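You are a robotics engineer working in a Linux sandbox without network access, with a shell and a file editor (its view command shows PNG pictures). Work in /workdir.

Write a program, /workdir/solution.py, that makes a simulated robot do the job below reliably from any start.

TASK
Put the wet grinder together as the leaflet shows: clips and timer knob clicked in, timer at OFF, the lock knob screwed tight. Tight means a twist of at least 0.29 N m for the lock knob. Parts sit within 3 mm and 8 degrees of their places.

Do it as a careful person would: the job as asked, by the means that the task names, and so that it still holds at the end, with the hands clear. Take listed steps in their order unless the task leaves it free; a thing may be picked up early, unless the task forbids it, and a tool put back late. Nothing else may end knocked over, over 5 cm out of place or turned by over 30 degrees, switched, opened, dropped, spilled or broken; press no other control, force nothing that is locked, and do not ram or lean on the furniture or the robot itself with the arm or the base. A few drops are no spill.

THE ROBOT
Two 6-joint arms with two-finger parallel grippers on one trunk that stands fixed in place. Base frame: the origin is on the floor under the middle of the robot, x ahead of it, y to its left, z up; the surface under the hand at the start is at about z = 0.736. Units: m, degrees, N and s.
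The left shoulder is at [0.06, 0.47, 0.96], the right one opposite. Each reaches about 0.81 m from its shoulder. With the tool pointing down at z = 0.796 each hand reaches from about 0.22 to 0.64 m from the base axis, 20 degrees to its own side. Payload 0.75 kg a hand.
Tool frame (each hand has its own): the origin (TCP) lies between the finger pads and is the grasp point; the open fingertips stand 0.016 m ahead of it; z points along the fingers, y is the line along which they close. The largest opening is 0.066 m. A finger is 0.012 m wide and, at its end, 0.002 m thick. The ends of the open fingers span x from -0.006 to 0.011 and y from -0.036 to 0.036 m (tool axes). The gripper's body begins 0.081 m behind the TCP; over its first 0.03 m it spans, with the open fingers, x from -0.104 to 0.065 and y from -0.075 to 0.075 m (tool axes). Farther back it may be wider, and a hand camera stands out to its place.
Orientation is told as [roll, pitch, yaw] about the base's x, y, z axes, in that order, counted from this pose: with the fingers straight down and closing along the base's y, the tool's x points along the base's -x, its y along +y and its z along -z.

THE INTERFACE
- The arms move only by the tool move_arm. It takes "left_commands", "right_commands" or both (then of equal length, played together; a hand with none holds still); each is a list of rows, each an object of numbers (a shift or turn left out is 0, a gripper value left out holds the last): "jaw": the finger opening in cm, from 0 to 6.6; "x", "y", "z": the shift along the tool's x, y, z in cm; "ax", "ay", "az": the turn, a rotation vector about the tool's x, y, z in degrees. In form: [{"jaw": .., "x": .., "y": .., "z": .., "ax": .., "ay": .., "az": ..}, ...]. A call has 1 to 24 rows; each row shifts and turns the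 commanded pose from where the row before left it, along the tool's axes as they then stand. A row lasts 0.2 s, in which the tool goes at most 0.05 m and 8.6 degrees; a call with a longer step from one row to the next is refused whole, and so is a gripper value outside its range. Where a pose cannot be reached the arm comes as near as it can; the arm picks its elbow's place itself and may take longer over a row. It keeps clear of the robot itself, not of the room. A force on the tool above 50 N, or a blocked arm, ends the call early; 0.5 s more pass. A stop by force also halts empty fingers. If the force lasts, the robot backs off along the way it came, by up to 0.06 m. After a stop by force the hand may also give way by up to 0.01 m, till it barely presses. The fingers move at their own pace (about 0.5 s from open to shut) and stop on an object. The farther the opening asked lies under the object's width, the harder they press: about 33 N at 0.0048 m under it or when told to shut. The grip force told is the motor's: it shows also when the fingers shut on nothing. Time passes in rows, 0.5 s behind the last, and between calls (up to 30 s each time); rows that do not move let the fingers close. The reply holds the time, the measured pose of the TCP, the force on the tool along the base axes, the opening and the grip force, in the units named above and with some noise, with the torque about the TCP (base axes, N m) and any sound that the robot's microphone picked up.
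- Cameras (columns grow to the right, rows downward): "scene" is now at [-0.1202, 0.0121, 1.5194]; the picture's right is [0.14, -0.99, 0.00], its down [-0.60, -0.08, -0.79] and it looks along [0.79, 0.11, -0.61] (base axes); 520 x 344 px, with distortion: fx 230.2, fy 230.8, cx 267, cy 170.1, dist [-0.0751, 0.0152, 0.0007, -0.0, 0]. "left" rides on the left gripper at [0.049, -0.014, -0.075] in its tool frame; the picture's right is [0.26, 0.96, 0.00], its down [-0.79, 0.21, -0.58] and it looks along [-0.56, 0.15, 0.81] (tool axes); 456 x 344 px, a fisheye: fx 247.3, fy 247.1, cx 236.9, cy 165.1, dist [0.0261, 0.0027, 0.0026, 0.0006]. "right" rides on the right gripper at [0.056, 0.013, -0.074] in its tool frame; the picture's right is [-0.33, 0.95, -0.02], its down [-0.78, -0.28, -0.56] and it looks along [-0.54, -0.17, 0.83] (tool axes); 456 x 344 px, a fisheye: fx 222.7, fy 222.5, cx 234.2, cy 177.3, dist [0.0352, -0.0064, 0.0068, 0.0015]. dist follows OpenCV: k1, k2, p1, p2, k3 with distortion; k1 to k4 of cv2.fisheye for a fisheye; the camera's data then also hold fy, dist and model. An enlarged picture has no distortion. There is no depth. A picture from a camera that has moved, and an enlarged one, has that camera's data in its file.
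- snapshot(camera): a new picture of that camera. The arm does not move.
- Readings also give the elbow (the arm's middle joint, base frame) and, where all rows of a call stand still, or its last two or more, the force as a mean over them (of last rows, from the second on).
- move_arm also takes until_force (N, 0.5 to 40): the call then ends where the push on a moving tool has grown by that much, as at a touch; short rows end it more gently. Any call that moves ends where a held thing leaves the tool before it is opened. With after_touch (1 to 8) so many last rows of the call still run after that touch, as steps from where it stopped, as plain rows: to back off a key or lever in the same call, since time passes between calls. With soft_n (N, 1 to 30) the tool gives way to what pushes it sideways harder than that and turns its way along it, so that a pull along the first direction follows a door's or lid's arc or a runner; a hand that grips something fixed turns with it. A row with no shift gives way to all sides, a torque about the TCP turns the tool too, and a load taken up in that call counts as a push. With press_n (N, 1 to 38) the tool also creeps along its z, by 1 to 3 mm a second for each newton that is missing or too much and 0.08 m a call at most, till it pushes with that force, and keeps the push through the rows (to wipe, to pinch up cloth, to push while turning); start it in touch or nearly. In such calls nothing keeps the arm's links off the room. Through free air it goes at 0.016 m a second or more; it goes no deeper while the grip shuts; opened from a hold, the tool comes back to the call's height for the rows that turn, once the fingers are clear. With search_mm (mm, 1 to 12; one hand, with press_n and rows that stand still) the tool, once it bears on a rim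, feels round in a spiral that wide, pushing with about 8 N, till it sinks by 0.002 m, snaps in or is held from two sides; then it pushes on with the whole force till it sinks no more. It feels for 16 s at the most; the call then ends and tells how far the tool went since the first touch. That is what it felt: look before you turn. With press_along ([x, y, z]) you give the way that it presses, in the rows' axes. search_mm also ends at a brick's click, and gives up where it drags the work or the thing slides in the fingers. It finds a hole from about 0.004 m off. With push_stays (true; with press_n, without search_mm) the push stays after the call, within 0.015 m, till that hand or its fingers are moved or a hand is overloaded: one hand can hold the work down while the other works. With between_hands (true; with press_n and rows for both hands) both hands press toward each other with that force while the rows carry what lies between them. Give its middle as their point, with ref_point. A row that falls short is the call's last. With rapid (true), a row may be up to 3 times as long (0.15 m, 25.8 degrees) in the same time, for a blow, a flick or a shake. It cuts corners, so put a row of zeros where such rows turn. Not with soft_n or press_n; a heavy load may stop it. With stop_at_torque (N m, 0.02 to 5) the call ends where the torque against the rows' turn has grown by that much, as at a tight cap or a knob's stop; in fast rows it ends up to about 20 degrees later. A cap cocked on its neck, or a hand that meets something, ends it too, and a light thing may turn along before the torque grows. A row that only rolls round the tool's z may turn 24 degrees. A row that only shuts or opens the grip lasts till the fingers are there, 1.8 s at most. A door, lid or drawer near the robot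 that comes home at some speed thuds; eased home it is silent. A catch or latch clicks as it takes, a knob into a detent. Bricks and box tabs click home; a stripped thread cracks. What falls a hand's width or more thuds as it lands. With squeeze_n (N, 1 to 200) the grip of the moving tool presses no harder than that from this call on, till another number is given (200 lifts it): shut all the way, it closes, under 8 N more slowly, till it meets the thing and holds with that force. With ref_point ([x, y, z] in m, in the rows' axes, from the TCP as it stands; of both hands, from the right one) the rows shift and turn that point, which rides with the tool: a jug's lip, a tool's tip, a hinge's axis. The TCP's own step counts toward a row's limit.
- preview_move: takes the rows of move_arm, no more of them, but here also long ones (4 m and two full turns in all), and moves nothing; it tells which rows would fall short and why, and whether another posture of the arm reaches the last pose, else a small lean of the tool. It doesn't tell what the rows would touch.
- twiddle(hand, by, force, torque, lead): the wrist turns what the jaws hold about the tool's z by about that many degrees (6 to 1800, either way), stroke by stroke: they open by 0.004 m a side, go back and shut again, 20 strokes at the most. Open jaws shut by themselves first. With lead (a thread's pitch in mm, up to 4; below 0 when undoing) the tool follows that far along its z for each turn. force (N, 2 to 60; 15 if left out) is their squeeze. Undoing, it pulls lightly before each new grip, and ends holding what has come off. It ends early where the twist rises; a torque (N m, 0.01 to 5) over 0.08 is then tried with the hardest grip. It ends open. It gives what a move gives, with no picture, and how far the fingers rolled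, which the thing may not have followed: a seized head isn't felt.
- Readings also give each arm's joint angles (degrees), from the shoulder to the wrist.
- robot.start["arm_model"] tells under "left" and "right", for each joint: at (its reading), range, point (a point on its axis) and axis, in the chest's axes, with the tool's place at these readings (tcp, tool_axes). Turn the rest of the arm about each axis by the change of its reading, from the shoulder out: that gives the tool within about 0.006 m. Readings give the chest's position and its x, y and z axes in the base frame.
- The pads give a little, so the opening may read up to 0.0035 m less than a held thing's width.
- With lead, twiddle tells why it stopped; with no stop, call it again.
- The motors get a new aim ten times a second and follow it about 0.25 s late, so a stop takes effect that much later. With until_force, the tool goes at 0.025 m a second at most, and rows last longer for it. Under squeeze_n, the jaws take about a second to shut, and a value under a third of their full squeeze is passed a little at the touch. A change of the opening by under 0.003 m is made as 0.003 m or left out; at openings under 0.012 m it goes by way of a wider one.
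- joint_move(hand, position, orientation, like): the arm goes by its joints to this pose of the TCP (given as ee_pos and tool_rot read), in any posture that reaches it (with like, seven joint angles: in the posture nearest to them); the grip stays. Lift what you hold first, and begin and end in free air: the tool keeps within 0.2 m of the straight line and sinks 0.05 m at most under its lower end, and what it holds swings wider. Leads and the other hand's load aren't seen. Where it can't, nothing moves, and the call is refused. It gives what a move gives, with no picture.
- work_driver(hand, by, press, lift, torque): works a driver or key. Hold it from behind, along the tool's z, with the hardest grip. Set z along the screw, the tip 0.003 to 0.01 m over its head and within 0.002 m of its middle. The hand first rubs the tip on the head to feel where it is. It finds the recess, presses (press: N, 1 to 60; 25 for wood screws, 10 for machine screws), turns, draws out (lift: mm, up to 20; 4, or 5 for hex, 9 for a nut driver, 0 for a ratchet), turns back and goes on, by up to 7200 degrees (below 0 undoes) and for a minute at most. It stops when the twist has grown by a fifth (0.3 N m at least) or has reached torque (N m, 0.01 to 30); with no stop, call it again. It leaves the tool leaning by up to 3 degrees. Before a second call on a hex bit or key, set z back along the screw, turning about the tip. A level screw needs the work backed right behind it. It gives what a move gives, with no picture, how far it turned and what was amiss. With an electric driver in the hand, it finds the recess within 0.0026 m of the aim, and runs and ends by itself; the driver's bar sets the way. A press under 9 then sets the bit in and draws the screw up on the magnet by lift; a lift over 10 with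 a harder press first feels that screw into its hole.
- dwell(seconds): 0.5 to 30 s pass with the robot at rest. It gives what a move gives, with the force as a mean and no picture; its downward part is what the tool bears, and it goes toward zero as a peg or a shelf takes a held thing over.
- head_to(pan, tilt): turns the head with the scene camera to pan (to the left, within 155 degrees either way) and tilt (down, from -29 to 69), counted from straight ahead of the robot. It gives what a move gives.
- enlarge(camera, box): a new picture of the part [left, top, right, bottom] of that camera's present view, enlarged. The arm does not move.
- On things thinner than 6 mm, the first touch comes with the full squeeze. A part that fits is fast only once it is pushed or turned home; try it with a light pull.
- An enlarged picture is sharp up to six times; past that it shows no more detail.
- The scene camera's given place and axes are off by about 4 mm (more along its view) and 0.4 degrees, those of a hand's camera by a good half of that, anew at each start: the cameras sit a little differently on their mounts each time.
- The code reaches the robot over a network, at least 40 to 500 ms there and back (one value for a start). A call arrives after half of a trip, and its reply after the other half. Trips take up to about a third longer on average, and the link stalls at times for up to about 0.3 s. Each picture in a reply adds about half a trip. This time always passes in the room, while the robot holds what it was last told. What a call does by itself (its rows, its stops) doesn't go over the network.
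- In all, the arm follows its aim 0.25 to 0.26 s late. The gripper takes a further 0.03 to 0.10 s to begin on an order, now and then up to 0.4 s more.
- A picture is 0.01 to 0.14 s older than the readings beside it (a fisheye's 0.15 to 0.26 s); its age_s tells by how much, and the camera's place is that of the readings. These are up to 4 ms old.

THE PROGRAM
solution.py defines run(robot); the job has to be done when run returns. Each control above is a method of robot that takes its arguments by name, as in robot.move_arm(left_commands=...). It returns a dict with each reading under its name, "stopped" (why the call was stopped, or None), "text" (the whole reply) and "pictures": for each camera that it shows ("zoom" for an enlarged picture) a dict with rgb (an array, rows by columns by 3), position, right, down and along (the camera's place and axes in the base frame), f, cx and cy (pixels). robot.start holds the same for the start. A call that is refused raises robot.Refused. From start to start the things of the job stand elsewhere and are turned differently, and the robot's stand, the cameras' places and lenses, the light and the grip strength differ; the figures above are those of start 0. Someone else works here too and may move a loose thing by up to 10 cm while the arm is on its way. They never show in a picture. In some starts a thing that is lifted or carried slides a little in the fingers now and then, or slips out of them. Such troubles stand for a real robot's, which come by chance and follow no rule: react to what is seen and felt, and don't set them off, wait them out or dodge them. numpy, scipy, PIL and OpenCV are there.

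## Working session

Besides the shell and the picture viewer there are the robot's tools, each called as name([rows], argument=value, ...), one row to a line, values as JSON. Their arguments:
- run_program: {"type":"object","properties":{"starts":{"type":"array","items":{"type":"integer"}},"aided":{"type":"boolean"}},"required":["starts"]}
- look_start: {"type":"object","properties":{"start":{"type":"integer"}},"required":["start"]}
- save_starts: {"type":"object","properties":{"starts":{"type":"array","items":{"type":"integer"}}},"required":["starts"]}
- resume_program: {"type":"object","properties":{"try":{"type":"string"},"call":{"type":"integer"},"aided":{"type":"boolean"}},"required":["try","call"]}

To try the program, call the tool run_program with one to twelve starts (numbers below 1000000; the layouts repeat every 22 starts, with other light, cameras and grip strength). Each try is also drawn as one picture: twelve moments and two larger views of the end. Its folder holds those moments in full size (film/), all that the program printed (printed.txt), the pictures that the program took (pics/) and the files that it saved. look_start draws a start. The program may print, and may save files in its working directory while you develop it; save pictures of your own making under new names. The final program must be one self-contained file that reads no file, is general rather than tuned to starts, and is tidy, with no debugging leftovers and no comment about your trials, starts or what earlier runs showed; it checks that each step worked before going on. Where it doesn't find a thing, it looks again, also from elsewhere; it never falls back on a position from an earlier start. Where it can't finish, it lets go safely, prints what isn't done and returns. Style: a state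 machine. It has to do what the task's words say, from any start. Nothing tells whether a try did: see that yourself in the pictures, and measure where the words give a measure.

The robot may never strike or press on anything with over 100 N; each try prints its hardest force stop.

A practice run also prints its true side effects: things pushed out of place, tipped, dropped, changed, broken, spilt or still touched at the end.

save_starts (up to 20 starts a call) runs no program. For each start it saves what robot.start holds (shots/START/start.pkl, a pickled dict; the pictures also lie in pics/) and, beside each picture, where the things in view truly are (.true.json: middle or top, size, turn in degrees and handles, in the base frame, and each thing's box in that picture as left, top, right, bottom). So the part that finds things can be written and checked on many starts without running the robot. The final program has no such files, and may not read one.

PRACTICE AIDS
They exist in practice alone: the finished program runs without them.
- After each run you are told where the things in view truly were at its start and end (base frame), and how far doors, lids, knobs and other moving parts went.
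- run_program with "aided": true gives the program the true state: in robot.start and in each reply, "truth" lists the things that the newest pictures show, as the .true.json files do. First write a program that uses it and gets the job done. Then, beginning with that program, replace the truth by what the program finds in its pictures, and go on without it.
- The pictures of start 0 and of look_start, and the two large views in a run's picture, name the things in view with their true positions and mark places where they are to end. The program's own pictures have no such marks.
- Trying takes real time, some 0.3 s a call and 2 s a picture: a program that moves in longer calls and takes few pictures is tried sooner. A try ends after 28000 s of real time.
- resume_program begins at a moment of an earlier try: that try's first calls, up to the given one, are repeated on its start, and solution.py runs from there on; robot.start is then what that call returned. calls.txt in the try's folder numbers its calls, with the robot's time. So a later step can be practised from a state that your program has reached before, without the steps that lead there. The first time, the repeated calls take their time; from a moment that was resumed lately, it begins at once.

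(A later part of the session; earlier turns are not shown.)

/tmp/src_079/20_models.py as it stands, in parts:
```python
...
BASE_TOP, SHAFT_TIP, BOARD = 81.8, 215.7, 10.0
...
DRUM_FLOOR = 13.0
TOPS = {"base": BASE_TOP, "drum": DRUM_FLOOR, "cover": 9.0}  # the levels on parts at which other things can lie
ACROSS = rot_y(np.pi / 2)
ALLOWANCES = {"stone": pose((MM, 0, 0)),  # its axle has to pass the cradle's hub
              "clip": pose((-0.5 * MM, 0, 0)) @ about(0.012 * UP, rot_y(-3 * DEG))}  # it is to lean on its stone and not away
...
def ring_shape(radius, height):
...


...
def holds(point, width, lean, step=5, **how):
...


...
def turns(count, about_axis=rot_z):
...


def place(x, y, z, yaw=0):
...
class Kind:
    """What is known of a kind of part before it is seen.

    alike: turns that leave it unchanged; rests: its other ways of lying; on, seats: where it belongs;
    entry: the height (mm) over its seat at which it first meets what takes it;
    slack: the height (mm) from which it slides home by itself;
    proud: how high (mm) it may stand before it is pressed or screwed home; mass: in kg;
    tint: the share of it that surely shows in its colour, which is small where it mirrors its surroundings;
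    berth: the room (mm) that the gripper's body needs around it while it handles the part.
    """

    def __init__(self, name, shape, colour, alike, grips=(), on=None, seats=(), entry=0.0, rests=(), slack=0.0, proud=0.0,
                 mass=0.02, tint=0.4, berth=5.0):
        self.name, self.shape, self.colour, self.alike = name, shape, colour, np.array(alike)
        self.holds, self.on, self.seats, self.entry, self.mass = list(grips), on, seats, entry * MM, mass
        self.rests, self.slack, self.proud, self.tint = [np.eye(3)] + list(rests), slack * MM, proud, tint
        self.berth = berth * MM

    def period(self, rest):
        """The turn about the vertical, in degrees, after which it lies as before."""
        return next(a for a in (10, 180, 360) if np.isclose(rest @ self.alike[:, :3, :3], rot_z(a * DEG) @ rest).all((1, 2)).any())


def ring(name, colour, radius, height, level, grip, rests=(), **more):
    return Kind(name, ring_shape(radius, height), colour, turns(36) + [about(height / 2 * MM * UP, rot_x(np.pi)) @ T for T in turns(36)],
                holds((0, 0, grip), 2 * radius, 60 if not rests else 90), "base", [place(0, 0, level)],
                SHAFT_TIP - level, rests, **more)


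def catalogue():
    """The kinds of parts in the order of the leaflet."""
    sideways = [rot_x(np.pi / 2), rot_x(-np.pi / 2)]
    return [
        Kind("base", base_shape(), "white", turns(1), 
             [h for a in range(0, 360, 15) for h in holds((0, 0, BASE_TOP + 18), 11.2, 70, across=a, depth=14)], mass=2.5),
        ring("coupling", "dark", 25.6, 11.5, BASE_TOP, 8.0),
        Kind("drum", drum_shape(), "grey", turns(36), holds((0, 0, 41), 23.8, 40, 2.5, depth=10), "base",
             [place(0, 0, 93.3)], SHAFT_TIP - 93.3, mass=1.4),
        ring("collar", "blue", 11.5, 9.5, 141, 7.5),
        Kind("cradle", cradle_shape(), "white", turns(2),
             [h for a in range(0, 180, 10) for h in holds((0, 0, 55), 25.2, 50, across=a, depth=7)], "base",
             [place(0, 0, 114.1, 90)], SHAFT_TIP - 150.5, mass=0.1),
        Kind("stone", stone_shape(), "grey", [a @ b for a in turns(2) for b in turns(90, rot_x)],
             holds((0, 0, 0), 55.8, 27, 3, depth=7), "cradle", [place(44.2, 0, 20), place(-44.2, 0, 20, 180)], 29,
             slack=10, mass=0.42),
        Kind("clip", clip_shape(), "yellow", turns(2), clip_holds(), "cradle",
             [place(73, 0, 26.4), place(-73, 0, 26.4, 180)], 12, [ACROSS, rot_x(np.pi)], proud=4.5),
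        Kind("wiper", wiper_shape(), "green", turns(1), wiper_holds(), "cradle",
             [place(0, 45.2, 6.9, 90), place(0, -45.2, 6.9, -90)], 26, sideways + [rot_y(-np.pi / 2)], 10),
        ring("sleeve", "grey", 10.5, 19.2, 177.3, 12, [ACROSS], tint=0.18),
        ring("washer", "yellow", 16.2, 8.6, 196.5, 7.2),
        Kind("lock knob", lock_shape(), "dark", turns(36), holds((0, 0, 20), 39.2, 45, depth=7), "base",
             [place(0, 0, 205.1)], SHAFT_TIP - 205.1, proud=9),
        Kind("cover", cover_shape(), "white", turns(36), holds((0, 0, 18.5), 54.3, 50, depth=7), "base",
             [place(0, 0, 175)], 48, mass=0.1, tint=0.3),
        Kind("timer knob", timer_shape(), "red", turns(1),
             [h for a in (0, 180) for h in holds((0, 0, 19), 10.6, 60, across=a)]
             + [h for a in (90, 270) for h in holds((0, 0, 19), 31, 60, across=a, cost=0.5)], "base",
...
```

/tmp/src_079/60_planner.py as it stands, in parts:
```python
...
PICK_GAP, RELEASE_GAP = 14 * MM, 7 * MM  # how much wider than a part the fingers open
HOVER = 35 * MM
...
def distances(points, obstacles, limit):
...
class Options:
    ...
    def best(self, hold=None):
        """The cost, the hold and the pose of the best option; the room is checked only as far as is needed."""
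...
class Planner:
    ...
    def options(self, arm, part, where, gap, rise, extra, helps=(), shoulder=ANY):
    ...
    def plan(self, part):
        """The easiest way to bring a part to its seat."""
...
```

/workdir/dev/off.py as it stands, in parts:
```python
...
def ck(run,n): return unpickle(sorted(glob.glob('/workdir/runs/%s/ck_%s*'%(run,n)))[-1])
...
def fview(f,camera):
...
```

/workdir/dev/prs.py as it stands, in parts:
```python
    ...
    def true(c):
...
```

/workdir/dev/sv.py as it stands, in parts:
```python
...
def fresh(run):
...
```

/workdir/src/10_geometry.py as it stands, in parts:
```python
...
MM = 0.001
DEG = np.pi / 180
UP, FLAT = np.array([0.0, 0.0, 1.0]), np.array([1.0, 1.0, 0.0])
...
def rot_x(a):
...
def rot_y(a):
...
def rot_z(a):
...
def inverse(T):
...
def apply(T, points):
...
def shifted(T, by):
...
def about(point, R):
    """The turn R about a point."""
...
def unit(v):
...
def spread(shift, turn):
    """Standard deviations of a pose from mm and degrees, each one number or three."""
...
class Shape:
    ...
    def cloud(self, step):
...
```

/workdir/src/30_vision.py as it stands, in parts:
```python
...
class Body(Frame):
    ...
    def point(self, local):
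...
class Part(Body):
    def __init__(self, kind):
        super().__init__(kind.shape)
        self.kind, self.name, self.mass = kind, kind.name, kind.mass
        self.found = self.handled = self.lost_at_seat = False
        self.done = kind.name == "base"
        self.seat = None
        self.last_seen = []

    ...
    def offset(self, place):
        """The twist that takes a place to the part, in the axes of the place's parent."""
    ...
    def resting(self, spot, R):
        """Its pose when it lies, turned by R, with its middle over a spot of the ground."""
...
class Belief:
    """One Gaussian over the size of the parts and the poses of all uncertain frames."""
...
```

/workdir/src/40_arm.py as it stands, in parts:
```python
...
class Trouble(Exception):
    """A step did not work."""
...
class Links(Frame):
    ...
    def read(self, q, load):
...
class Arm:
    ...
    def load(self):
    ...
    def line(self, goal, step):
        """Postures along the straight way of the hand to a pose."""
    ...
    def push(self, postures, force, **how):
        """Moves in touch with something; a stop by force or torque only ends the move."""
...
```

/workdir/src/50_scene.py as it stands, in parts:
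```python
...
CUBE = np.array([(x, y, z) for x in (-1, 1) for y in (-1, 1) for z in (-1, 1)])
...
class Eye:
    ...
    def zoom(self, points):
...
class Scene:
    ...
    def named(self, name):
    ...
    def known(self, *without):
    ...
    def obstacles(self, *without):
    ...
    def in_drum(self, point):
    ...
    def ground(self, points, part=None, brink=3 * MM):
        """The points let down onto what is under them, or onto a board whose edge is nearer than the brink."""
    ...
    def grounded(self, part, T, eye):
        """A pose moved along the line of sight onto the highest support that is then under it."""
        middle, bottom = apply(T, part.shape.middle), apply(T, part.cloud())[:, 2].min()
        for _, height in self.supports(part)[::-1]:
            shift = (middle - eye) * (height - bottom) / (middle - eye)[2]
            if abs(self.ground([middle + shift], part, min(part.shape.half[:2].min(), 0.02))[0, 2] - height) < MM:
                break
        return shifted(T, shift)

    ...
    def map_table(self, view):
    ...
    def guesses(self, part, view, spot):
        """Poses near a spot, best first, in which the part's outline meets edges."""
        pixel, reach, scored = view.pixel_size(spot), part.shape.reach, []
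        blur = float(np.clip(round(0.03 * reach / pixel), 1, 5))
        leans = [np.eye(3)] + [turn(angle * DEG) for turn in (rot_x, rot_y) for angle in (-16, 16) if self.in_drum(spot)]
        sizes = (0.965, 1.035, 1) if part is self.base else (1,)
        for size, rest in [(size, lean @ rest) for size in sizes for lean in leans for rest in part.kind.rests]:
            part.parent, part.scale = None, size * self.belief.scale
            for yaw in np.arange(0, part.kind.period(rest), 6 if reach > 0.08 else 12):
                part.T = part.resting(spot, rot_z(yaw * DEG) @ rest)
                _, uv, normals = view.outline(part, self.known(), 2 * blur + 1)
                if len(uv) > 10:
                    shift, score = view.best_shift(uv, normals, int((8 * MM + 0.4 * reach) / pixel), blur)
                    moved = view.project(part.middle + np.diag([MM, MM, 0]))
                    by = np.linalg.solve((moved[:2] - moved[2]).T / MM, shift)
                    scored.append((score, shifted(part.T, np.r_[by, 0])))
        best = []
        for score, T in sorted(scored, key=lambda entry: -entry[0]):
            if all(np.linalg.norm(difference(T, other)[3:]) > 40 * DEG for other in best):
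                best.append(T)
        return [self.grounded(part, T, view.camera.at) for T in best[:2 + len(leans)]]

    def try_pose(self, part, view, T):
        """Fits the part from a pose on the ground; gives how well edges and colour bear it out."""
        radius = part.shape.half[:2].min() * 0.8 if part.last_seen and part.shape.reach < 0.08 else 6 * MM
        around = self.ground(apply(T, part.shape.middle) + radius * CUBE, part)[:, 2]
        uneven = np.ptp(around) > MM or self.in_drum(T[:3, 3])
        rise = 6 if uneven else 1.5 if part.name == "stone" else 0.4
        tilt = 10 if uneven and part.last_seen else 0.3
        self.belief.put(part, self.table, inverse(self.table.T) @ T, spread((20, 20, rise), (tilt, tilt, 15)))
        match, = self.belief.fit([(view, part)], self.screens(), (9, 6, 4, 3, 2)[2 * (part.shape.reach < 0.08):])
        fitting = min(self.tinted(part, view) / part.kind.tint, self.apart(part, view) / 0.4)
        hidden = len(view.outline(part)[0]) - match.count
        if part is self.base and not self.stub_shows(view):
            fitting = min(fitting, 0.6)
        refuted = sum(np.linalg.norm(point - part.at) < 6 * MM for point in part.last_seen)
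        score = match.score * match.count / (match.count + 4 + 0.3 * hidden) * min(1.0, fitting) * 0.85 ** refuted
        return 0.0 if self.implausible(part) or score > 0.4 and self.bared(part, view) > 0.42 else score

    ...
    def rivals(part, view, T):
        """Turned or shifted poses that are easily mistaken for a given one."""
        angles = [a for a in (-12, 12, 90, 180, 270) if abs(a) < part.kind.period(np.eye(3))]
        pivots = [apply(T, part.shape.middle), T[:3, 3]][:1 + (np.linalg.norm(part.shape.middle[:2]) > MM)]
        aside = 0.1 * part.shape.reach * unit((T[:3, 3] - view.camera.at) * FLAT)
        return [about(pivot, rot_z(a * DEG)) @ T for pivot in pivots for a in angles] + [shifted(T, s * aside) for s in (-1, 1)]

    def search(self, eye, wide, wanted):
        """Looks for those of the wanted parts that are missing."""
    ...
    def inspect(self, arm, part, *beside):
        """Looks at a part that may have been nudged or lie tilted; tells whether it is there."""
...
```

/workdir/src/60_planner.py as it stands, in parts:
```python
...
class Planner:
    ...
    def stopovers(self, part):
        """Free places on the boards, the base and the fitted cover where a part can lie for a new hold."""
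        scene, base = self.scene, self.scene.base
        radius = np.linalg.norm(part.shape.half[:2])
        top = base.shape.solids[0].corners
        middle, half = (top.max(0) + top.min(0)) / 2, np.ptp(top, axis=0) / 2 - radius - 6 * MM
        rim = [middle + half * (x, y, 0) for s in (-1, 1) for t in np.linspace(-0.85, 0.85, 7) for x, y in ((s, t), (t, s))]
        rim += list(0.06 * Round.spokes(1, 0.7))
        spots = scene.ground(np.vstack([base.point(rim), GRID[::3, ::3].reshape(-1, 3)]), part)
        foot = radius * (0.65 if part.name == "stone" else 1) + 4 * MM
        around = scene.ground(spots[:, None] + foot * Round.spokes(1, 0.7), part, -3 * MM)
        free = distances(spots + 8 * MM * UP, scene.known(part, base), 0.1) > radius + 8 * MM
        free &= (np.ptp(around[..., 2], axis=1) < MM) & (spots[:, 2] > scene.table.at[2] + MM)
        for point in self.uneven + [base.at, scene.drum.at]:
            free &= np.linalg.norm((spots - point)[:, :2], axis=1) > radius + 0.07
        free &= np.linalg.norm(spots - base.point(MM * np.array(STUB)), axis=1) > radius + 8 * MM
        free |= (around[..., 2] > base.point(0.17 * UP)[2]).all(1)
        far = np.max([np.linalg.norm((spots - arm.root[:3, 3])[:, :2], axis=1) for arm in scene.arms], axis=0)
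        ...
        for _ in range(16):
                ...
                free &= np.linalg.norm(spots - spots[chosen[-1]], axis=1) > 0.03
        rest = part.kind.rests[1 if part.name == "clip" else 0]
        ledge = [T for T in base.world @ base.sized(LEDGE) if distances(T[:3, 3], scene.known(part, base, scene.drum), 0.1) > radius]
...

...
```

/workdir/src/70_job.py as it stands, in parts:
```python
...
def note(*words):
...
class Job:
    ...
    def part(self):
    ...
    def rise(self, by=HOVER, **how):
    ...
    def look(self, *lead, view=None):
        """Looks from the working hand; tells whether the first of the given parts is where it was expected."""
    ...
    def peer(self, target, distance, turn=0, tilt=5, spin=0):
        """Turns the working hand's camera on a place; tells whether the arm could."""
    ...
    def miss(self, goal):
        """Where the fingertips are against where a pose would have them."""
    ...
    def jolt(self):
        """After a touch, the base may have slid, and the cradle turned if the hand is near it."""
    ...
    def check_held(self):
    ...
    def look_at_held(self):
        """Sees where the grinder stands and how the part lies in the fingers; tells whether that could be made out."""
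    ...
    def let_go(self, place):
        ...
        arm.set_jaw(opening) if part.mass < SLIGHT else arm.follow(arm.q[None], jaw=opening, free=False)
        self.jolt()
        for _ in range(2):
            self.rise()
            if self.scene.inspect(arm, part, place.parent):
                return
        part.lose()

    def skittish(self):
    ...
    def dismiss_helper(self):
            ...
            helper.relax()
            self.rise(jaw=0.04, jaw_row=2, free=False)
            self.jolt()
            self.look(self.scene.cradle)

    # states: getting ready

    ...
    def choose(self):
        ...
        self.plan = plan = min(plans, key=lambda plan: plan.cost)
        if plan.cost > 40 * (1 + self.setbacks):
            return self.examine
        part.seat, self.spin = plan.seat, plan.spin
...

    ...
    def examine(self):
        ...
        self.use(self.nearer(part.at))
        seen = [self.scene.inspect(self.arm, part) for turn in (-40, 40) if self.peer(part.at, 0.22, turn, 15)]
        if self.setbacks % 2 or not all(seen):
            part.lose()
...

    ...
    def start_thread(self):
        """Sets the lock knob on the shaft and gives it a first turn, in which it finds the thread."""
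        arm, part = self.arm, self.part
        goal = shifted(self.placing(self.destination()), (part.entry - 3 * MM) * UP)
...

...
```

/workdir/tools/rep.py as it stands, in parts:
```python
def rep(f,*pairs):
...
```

```bash
cd /workdir && cp -r src /tmp/src_082 && grep -n "rests" src/*.py | cut -c1-170 && cat > /tmp/e.py <<'E'
from rep import rep
rep('src/50_scene.py',
'''        radius = part.shape.half[:2].min() * 0.8 if part.last_seen and part.shape.reach < 0.08 else 6 * MM
        around = self.ground(apply(T, part.shape.middle) + radius * CUBE, part)[:, 2]
''','''        around = self.ground(apply(T, part.shape.middle) + part.footing * CUBE, part)[:, 2]
''',
'''part, min(part.shape.half[:2].min(), 0.02))[0, 2]''','''part, part.footing)[0, 2]''')
rep('src/30_vision.py',
'''        self.found = self.handled = self.lost_at_seat = False
''','''        self.footing = np.clip(kind.shape.half[:2].min(), 6 * MM, 20 * MM)  # how far from its middle it may find support
        self.found = self.handled = self.lost_at_seat = False
''')
rep('src/20_models.py',
'''rests: its other ways of lying;''','''rests: its ways of lying;''',
'''seats=(), entry=0.0, rests=(), slack=0.0, proud=0.0,
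                 mass=0.02,''','''seats=(), entry=0.0, rests=(UPRIGHT,), slack=0.0,
                 proud=0.0, mass=0.02,''',
'''[np.eye(3)] + list(rests), slack''','''rests, slack''',
'''ACROSS = rot_y(np.pi / 2)
''','''UPRIGHT, ACROSS, UPSIDE_DOWN = np.eye(3), rot_y(np.pi / 2), rot_x(np.pi)
''',
'''grip, rests=(), **more):
    return Kind(name, ring_shape(radius, height), colour, turns(36) + [about(height / 2 * MM * UP, rot_x(np.pi)) @ T for T in turns(36)],
                holds((0, 0, grip), 2 * radius, 60 if not rests else 90), "base", [place(0, 0, level)],
                SHAFT_TIP - level, rests, **more)
''','''grip, rests=(UPRIGHT,), **more):
    alike = turns(36) + [about(height / 2 * MM * UP, UPSIDE_DOWN) @ T for T in turns(36)]
    return Kind(name, ring_shape(radius, height), colour, alike, holds((0, 0, grip), 2 * radius, 30 + 30 * len(rests)),
                "base", [place(0, 0, level)], SHAFT_TIP - level, rests, **more)
''',
'''    sideways = [rot_x(np.pi / 2), rot_x(-np.pi / 2)]
''','',
'''[ACROSS, rot_x(np.pi)], proud''','''[ACROSS, UPSIDE_DOWN], proud''',
''' 26, sideways + [rot_y(-np.pi / 2)], 10)''',''' 26,
             [UPRIGHT, rot_x(np.pi / 2), rot_x(-np.pi / 2), ACROSS.T], slack=10)''',
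'''12, [ACROSS], tint''','''12, [UPRIGHT, ACROSS], tint''')
rep('src/60_planner.py','''part.kind.rests[1 if part.name == "clip" else 0]''','''part.kind.rests[0]''')
rep('src/50_scene.py','part.kind.period(np.eye(3))','part.kind.period(UPRIGHT)')
E
PYTHONPATH=tools python /tmp/e.py; cat >> dev/dbg.py <<'E'
Part.footing=property(lambda s:np.clip(s.shape.half[:2].min(),.006,.02),lambda s,v:None)
E
cat dev/sv.py; grep -h "found clip" runs/0[78]*/log.txt | awk '{print $NF}' | sort | uniq -c | sort -k2 | head -40 | tr '\n' ' '; python - <<'E'
import json,glob
import collections
c=collections.Counter()
for f in glob.glob('/workdir/shots/*/pics/*scene.true.json'):
    d=json.load(open(f))
    d=d if isinstance(d,list) else d.get('things',d)
    for t in d:
        if t['name'] in('axle clip','lock knob','timer knob','batter wiper','pressure sleeve'): c[t['name'],round(t['size'][2]*200)*5]+=1
print(c)
E
```

```text
src/20_models.py:143:    alike: turns that leave it unchanged; rests: its other ways of lying; on, seats: where it belongs;
src/20_models.py:151:    def __init__(self, name, shape, colour, alike, grips=(), on=None, seats=(), entry=0.0, rests=(), slack=0.0, proud=0.0,
src/20_models.py:155:        self.rests, self.slack, self.proud, self.tint = [np.eye(3)] + list(rests), slack * MM, proud, tint
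src/20_models.py:163:def ring(name, colour, radius, height, level, grip, rests=(), **more):
src/20_models.py:165:                holds((0, 0, grip), 2 * radius, 60 if not rests else 90), "base", [place(0, 0, level)],
src/20_models.py:166:                SHAFT_TIP - level, rests, **more)
src/50_scene.py:208:        for size, rest in [(size, lean @ rest) for size in sizes for lean in leans for rest in part.kind.rests]:
src/60_planner.py:223:        rest = part.kind.rests[1 if part.name == "clip" else 0]
exec(open('/workdir/dev/off.py').read())
Belief.observe=_ob
import sys,os
def fresh(run):
    d='/workdir/runs/'+run;J=ck(run,'000_survey');S=J.scene;J2=unpickle(sorted(glob.glob(d+'/ck_*calibrate*'))[0])
    for a,b in zip(J.arms,J2.arms): a.take(b.reply)
    S.belief.put(S.head.camera,None,camera_pose(json.load(open(d+'/pics/005_scene.json'))),spread(5,.4))
    wide=fview(d+'/pics/006_zoom.png',S.head.camera)
    S.palette.adapt(sample(wide.rgb, wide.project(S.ground(GRID[30:140, 40:-40]))));S.map_table(wide)
    Z=[fview(f,S.head.camera) for f in sorted(glob.glob(d+'/pics/0[01]*zoom.png')) if 6<int(os.path.basename(f)[:3])<=J2.robot.n]
    def close_up(p,r):
        return min(Z,key=lambda v:np.linalg.norm(v.project(p)-v.size/2)/200+abs(np.log(v.pixel_size(p)*172/r)))
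    S.head.close_up=close_up
    return J,S,wide,J2
      1 0.743]       3 0.745]       2 0.746]       2 0.747]       1 0.748]       1 0.749]       5 0.751]       4 0.752]       6 0.753]       5 0.754]       7 0.755]      12 0.756]      10 0.757]       2 0.758]       2 0.759]       8 0.75]       1 0.764]       1 0.766]       1 0.821]       1 0.823]       1 0.829]       1 0.839]       2 0.843]       1 0.846]       2 0.854]       1 0.855]       1 0.868] Counter({('axle clip', 25): 18, ('batter wiper', 40): 12, ('timer knob', 25): 12, ('batter wiper', 45): 12, ('lock knob', 30): 8, ('pressure sleeve', 20): 6, ('axle clip', 20): 6, ('lock knob', 25): 4})
```

```bash
cd /workdir && cat > /tmp/a.py <<'E'
import pickle,glob,numpy as np,collections
c=collections.defaultdict(list)
for d in sorted(glob.glob('/workdir/runs/0[5-8]*_start*')):
    fs=sorted(glob.glob(d+'/w0[0-6]*.pkl'))
    seen={}
    for f in fs:
        w=pickle.load(open(f,'rb'))
        for i,n,T,p,s in w['bodies']:
            if n=='clip': seen[i]=round(T[2,2])
    for v in seen.values(): c[v].append(int(d.split('start')[1])%22)
print({k:(len(v),sorted(set(v))) for k,v in c.items()})
E
python /tmp/a.py; cat > /tmp/a.py <<'E'
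exec(open('/workdir/dev/sv.py').read())
J,S,wide,J2=fresh(sys.argv[1])
for wanted in ([S.base],S.parts):
    S.search(S.head,wide,wanted);S.map_table(wide)
for p in S.known(): print(p.name,(np.sqrt(np.diag(S.belief.cov[S.belief.slots[p],S.belief.slots[p]]))[:3]*1000).round(1),(p.at-S.table.at)[2].round(4))
E
time python /tmp/a.py 082_start164 | grep -v "^found"
```

```text
{0: (105, [0, 1, 2, 3, 4, 5, 6, 7, 8, 10, 11, 12, 13, 14, 15, 16, 17, 19, 20, 21]), 1: (45, [2, 3, 4, 7, 8, 9, 10, 14, 16, 18, 20])}Traceback (most recent call last):
  File "/tmp/a.py", line 2, in <module>
    J,S,wide,J2=fresh(sys.argv[1])
                ~~~~~^^^^^^^^^^^^^
  File "<string>", line 7, in fresh
FileNotFoundError: [Errno 2] No such file or directory: '/workdir/runs/082_start164/pics/005_scene.json'

real	0m1.835s
user	0m1.455s
sys	0m0.454s
```

```bash
cd /workdir && ls runs/082_start164/pics | grep png | head -14 | tr '\n' ' '; cat > /tmp/e.py <<'E'
from rep import rep
rep('src/20_models.py','[ACROSS, UPSIDE_DOWN], proud','[ACROSS, UPSIDE_DOWN, UPRIGHT], proud')
rep('src/50_scene.py',
'''        leans = [np.eye(3)] + [turn(angle * DEG) for turn in (rot_x, rot_y) for angle in (-16, 16) if self.in_drum(spot)]
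        sizes = (0.965, 1.035, 1) if part is self.base else (1,)
        for size, rest in [(size, lean @ rest) for size in sizes for lean in leans for rest in part.kind.rests]:
''','''        leans = [UPRIGHT] + [turn(angle * DEG) for turn in (rot_x, rot_y) for angle in (-16, 16) if self.in_drum(spot)]
        sizes = (0.965, 1.035, 1) if part is self.base else (1,)
        rests = part.kind.rests[:2] if part.name == "clip" and self.in_drum(spot) else part.kind.rests
        for size, rest in [(size, lean @ rest) for size in sizes for lean in leans for rest in rests]:
''')
rep('dev/sv.py',"json.load(open(d+'/pics/005_scene.json'))","json.load(open(sorted(glob.glob(d+'/pics/0[01]*_scene.json'))[-1]))",
"wide=fview(d+'/pics/006_zoom.png',S.head.camera)","ZF=sorted(glob.glob(d+'/pics/0[012]*zoom.png'));wide=fview(ZF[0],S.head.camera)",
"for f in sorted(glob.glob(d+'/pics/0[01]*zoom.png')) if 6<int(os.path.basename(f)[:3])<=J2.robot.n]","for f in ZF[1:]]")
E
PYTHONPATH=tools python /tmp/e.py; time python /tmp/a.py 082_start164 | grep -v "^found"
```

```text
000_left.png 000_right.png 000_scene.png 004_scene.png 005_zoom.png 006_zoom.png 007_zoom.png 008_zoom.png 009_zoom.png 011_zoom.png 012_zoom.png 013_zoom.png 017_left.png 019_left.png base [4.7 4.2 0.4] 0.0005
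coupling [4.4 4.  4.2] 0.0094
drum [4.5 4.4 0.4] 0.0102
collar [4.2 4.2 0.4] 0.01
cradle [4.9 4.5 0.4] 0.0101
stone [4.7 4.5 1.4] 0.0385
stone [4.6 4.2 1.4] 0.0386
clip [4.  4.2 0.4] 0.0149
clip [4.2 4.  0.4] 0.0149
wiper [4.7 4.8 0.4] 0.01
wiper [5.  4.8 0.4] 0.01
sleeve [5.3 5.2 0.4] 0.01
washer [4.2 4.4 0.4] 0.01
lock knob [4.8 5.2 4.6] 0.0076
cover [6.2 5.4 2.2] 0.0082
timer knob [4.3 4.5 0.4] 0.01
real	0m13.501s
user	0m21.687s
sys	0m0.574s
```

```bash
cd /workdir && cat > /tmp/e.py <<'E'
from rep import rep
rep('src/50_scene.py',
'''        around = self.ground(apply(T, part.shape.middle) + part.footing * CUBE, part)[:, 2]
''','''        radius = part.footing if part.shape.reach < 0.08 else 6 * MM
        around = self.ground(apply(T, part.shape.middle) + radius * CUBE, part)[:, 2]
''')
E
PYTHONPATH=tools python /tmp/e.py; cat > /tmp/b.py <<'E'
exec(open('/workdir/dev/off.py').read())
Belief.observe=_ob
J=ck('082_start167','309_choose');S=J.scene;P=J.planner;p=J.part
rng=np.random.default_rng(int(sys.argv[2]))
name=sys.argv[1]
p.found=False
p=S.named(name)[-1];p.found=True
floor=S.drum.point(DRUM_FLOOR*MM*UP)
n=0
while n<int(sys.argv[3]):
    r=np.sqrt(rng.uniform(.035**2,.086**2));a=rng.uniform(0,2*np.pi)
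    rest=p.kind.rests[0 if name=='clip' else rng.integers(len(p.kind.rests))]
    T=p.resting(floor+r*rot_z(a)[0],rot_z(rng.uniform(0,7))@rest);p.parent,p.T=None,T
    loc=apply(inverse(S.cradle.world),p.middle)
    if abs(loc[1])<.04 or distances(apply(T,p.cloud())+MM*UP,S.obstacles(p),.01).min()<0 or np.linalg.norm((apply(T,p.cloud())-floor)*FLAT,axis=1).max()>.091: continue
    n+=1;t=time.time()
    c=[P.options(arm,p,T,PICK_GAP,HOVER,np.zeros(len(p.kind.holds))).best()[0] for arm in J.arms]
    c2=[P.options(arm,p,T,8*MM,HOVER,np.zeros(len(p.kind.holds))).best()[0] for arm in J.arms]
    print(name,(loc[:2]*1000).round(),'r %.0f'%(r*1000),'ang %.0f'%(np.degrees(np.arcsin(abs(T[:3,1]@unit((p.middle-floor)*FLAT))))),np.round(c,1),np.round(c2,1),'%.1fs'%(time.time()-t))
E
python /tmp/b.py clip 0 22 > /tmp/o1 & python /tmp/b.py washer 0 6 > /tmp/o2;python /tmp/b.py wiper 0 6 >> /tmp/o2; python /tmp/b.py "lock knob" 0 4 >> /tmp/o2; python /tmp/b.py sleeve 0 6 >> /tmp/o2; wait; cat /tmp/o1 /tmp/o2
```

```text
clip [ 21. -68.] r 71 ang 2 [  inf 374.6] [  inf 230.7] 0.2s
clip [ 20. -71.] r 74 ang 14 [ inf 468.] [  inf 428.8] 0.2s
clip [-18.  62.] r 65 ang 25 [inf inf] [inf inf] 0.1s
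clip [ 39. -58.] r 70 ang 81 [inf inf] [500.1 499.9] 0.6s
clip [-37. -54.] r 66 ang 34 [inf inf] [1048.9 1050. ] 0.2s
clip [-37. -68.] r 77 ang 17 [453.6 453.5] [448.2 448.2] 0.3s
clip [-36.  60.] r 70 ang 4 [391.7   inf] [356.1   inf] 0.2s
clip [-9. 60.] r 61 ang 15 [ inf 255.] [inf inf] 0.0s
clip [  9. -79.] r 79 ang 58 [371.7 371.4] [459.7 459.4] 0.4s
clip [17. 63.] r 65 ang 57 [inf inf] [inf inf] 0.0s
clip [31. 62.] r 69 ang 48 [inf inf] [inf inf] 0.0s
clip [-28. -66.] r 72 ang 64 [inf inf] [992.8   inf] 0.2s
clip [ 48. -55.] r 73 ang 40 [  inf 429.8] [  inf 437.8] 0.3s
clip [-29. -57.] r 64 ang 41 [963.7 963.2] [388.8 388.6] 0.3s
clip [-27. -74.] r 79 ang 33 [458.4 458.9] [457.4 455.1] 0.4s
clip [-9. 72.] r 73 ang 5 [inf inf] [inf inf] 0.1s
clip [-21.  58.] r 62 ang 9 [  inf 635.3] [inf inf] 0.0s
clip [-37.  66.] r 76 ang 2 [401.3   inf] [272.4   inf] 0.2s
clip [-48.  57.] r 75 ang 31 [447.6 499.5] [456.  490.1] 0.2s
clip [-46.  49.] r 67 ang 27 [344.3   inf] [408.3   inf] 0.2s
clip [-14.  63.] r 65 ang 2 [inf inf] [inf inf] 0.1s
clip [ 45. -59.] r 74 ang 8 [  inf 456.3] [  inf 465.7] 0.3s
washer [ 20. -71.] r 74 ang 14 [438.9   5.2] [363.6 191.6] 5.0s
washer [ 39. -58.] r 70 ang 81 [440.9 384.6] [443.5 354.1] 3.7s
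washer [-37. -54.] r 66 ang 34 [387.1 387. ] [398.1 398.1] 4.2s
washer [-36.  60.] r 70 ang 4 [361.4 531.1] [392.3 377.6] 2.3s
washer [31. 62.] r 69 ang 48 [582.4 949.4] [584.5 463.9] 1.7s
washer [-28. -66.] r 72 ang 64 [347.2 347.3] [368.4 368.4] 4.4s
wiper [-19. -67.] r 70 ang 86 [378.1   1.4] [395.6   0.9] 0.4s
wiper [-42. -55.] r 69 ang 78 [inf inf] [inf inf] 0.1s
wiper [-39.  54.] r 66 ang 39 [288.5   inf] [ 77.3 951.4] 0.3s
wiper [-49. -57.] r 75 ang 80 [inf inf] [inf inf] 0.1s
wiper [ 30. -58.] r 65 ang 78 [45.8 60.5] [41.4 28. ] 0.3s
wiper [25. 70.] r 74 ang 83 [1134.3    inf] [1146.2    inf] 0.1s
lock knob [ 21. -68.] r 71 ang 2 [18.9  9.5] [156.4  34.9] 2.2s
lock knob [ 39. -58.] r 70 ang 81 [74.9 75.1] [191.5 184.9] 2.4s
lock knob [-37. -54.] r 66 ang 34 [317.3 314.2] [313.2 312.6] 3.5s
lock knob [-36.  60.] r 70 ang 4 [107.  291.1] [229.8 309.6] 1.5s
sleeve [-10.  78.] r 79 ang 32 [ 30.5 313.1] [228.3 181.2] 2.8s
sleeve [-49. -58.] r 76 ang 17 [385.3 385.2] [349.  348.4] 2.5s
sleeve [23. 55.] r 60 ang 32 [1016.   488.7] [674.2 468.9] 1.0s
sleeve [ 39. -58.] r 70 ang 61 [429.8 340. ] [420.1 358.5] 2.4s
sleeve [-63.  48.] r 80 ang 85 [ 44.7 425.9] [131.6 431. ] 3.1s
sleeve [-3. 71.] r 71 ang 3 [387.5  55. ] [401.9  55. ] 2.8s
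```

```bash
cd /workdir && grep -h " thread " runs/07*/log.txt runs/08*/log.txt | awk '{print $6}' | tr -d ',' | sort -n | tr '\n' ' '; grep -l "find the thread" runs/0[5-8]*/log.txt; cat > /tmp/e.py <<'E'
from rep import rep
rep('src/70_job.py',
'''        if plan.cost > 40 * (1 + self.setbacks):
''','''        if plan.cost > (80 if self.setbacks else 40):
''',
'''        seen = [self.scene.inspect(self.arm, part) for turn in (-40, 40) if self.peer(part.at, 0.22, turn, 15)]
''','''        views = [(0, 30, 150 * s) if self.scene.in_drum(part.at) else (40 * s, 15) for s in (-1, 1)]
        seen = [self.scene.inspect(self.arm, part) for view in views if self.peer(part.at, 0.22, *view)]
''',
'''            self.rise(jaw=0.04, jaw_row=2, free=False)
            self.jolt()
            self.look(self.scene.cradle)
''','''            self.rise(jaw=0.04, jaw_row=2, free=False)
            helper.aim = None  # a stop of the other hand makes the robot drop this one's aim as well
            self.jolt()
            self.look(self.scene.cradle)
''',
'''        """Sets the lock knob on the shaft and gives it a first turn, in which it finds the thread."""
''','''        """Sets the lock knob on the shaft, gives it a first turn and tries with a light pull whether it has found the thread."""
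''',
'''        self.jolt()
        self.look_at_held()
        note("thread", part.offset(part.seat) / spread(1, 1))
        if part.offset(part.seat)[2] > part.entry - 2.2 * MM:
            self.rise(15 * MM)
            raise Trouble("the lock knob does not find the thread")
''','''        turned = arm.hand.world
        arm.push(arm.line(shifted(turned, 9 * MM * UP), 3 * MM), 0)
        self.jolt()
        self.check_held()
        note("thread", self.miss(turned) / MM, part.offset(part.seat) / spread(1, 1), arm.force, arm.q / DEG)
        if self.miss(turned)[2] > 5.5 * MM:
            self.rise(10 * MM)
            raise Trouble("the lock knob does not find the thread")
''')
E
PYTHONPATH=tools python /tmp/e.py; ls runs/082_start164/ck_*lock* | xargs -n1 basename | tr '\n' ' '
```

```text
4.1 4.2 4.3 4.5 4.7 4.8 4.9 5.1 5.3 5.5 5.6 5.6 5.6 5.6 5.8 5.9 5.9 6.1 6.3 6.3 6.4 6.4 6.4 6.4 6.4 6.4 6.6 6.6 6.7 6.7 6.7 6.8 6.8 6.8 6.9 6.9 6.9 7.2 7.3 7.6 8.5 12.3 12.6 15.8 runs/060_start52/log.txt
runs/071_start76/log.txt
runs/073_start83/log.txt
runs/079_start142/log.txt
ck_344_choose_lock.pkl ck_344_pick_lock.pkl ck_351_carry_lock.pkl ck_353_align_lock.pkl ck_356_recover_lock.pkl ck_357_carry_lock.pkl ck_358_align_lock.pkl ck_362_start_thread_lock.pkl ck_365_release_lock.pkl ck_369_choose_lock.pkl ck_369_pick_lock.pkl ck_372_recover_lock.pkl ck_376_choose_lock.pkl ck_376_find_lock.pkl ck_381_choose_lock.pkl ck_381_examine_lock.pkl ck_385_recover_lock.pkl ck_390_choose_lock.pkl ck_390_examine_lock.pkl ck_393_recover_lock.pkl ck_398_choose_lock.pkl ck_398_find_lock.pkl ck_403_choose_lock.pkl ck_403_examine_lock.pkl ck_407_recover_lock.pkl ck_412_choose_lock.pkl ck_412_examine_lock.pkl ck_415_recover_lock.pkl ck_420_choose_lock.pkl ck_420_find_lock.pkl ck_425_choose_lock.pkl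 ck_425_examine_lock.pkl ck_429_recover_lock.pkl ck_434_choose_lock.pkl ck_434_examine_lock.pkl ck_437_recover_lock.pkl ck_442_choose_lock.pkl ck_442_find_lock.pkl ck_447_choose_lock.pkl ck_447_examine_lock.pkl ck_452_recover_lock.pkl ck_457_choose_lock.pkl ck_457_examine_lock.pkl ck_460_recover_lock.pkl ck_465_choose_lock.pkl ck_465_find_lock.pkl ck_470_choose_lock.pkl ck_470_examine_lock.pkl ck_474_recover_lock.pkl ck_479_choose_lock.pkl ck_479_finish_lock.pkl 
```

```bash
cd /workdir && echo 'STOP=lambda s,p:False' > /tmp/x.py && python tools/build.py dev/hook.py dev/dbg.py /tmp/x.py && python -c "import solution" && df -h /workdir | tail -1
```

```text
2908 lines, longest 320
/dev/vda        252G   18G   64G  22% /
```

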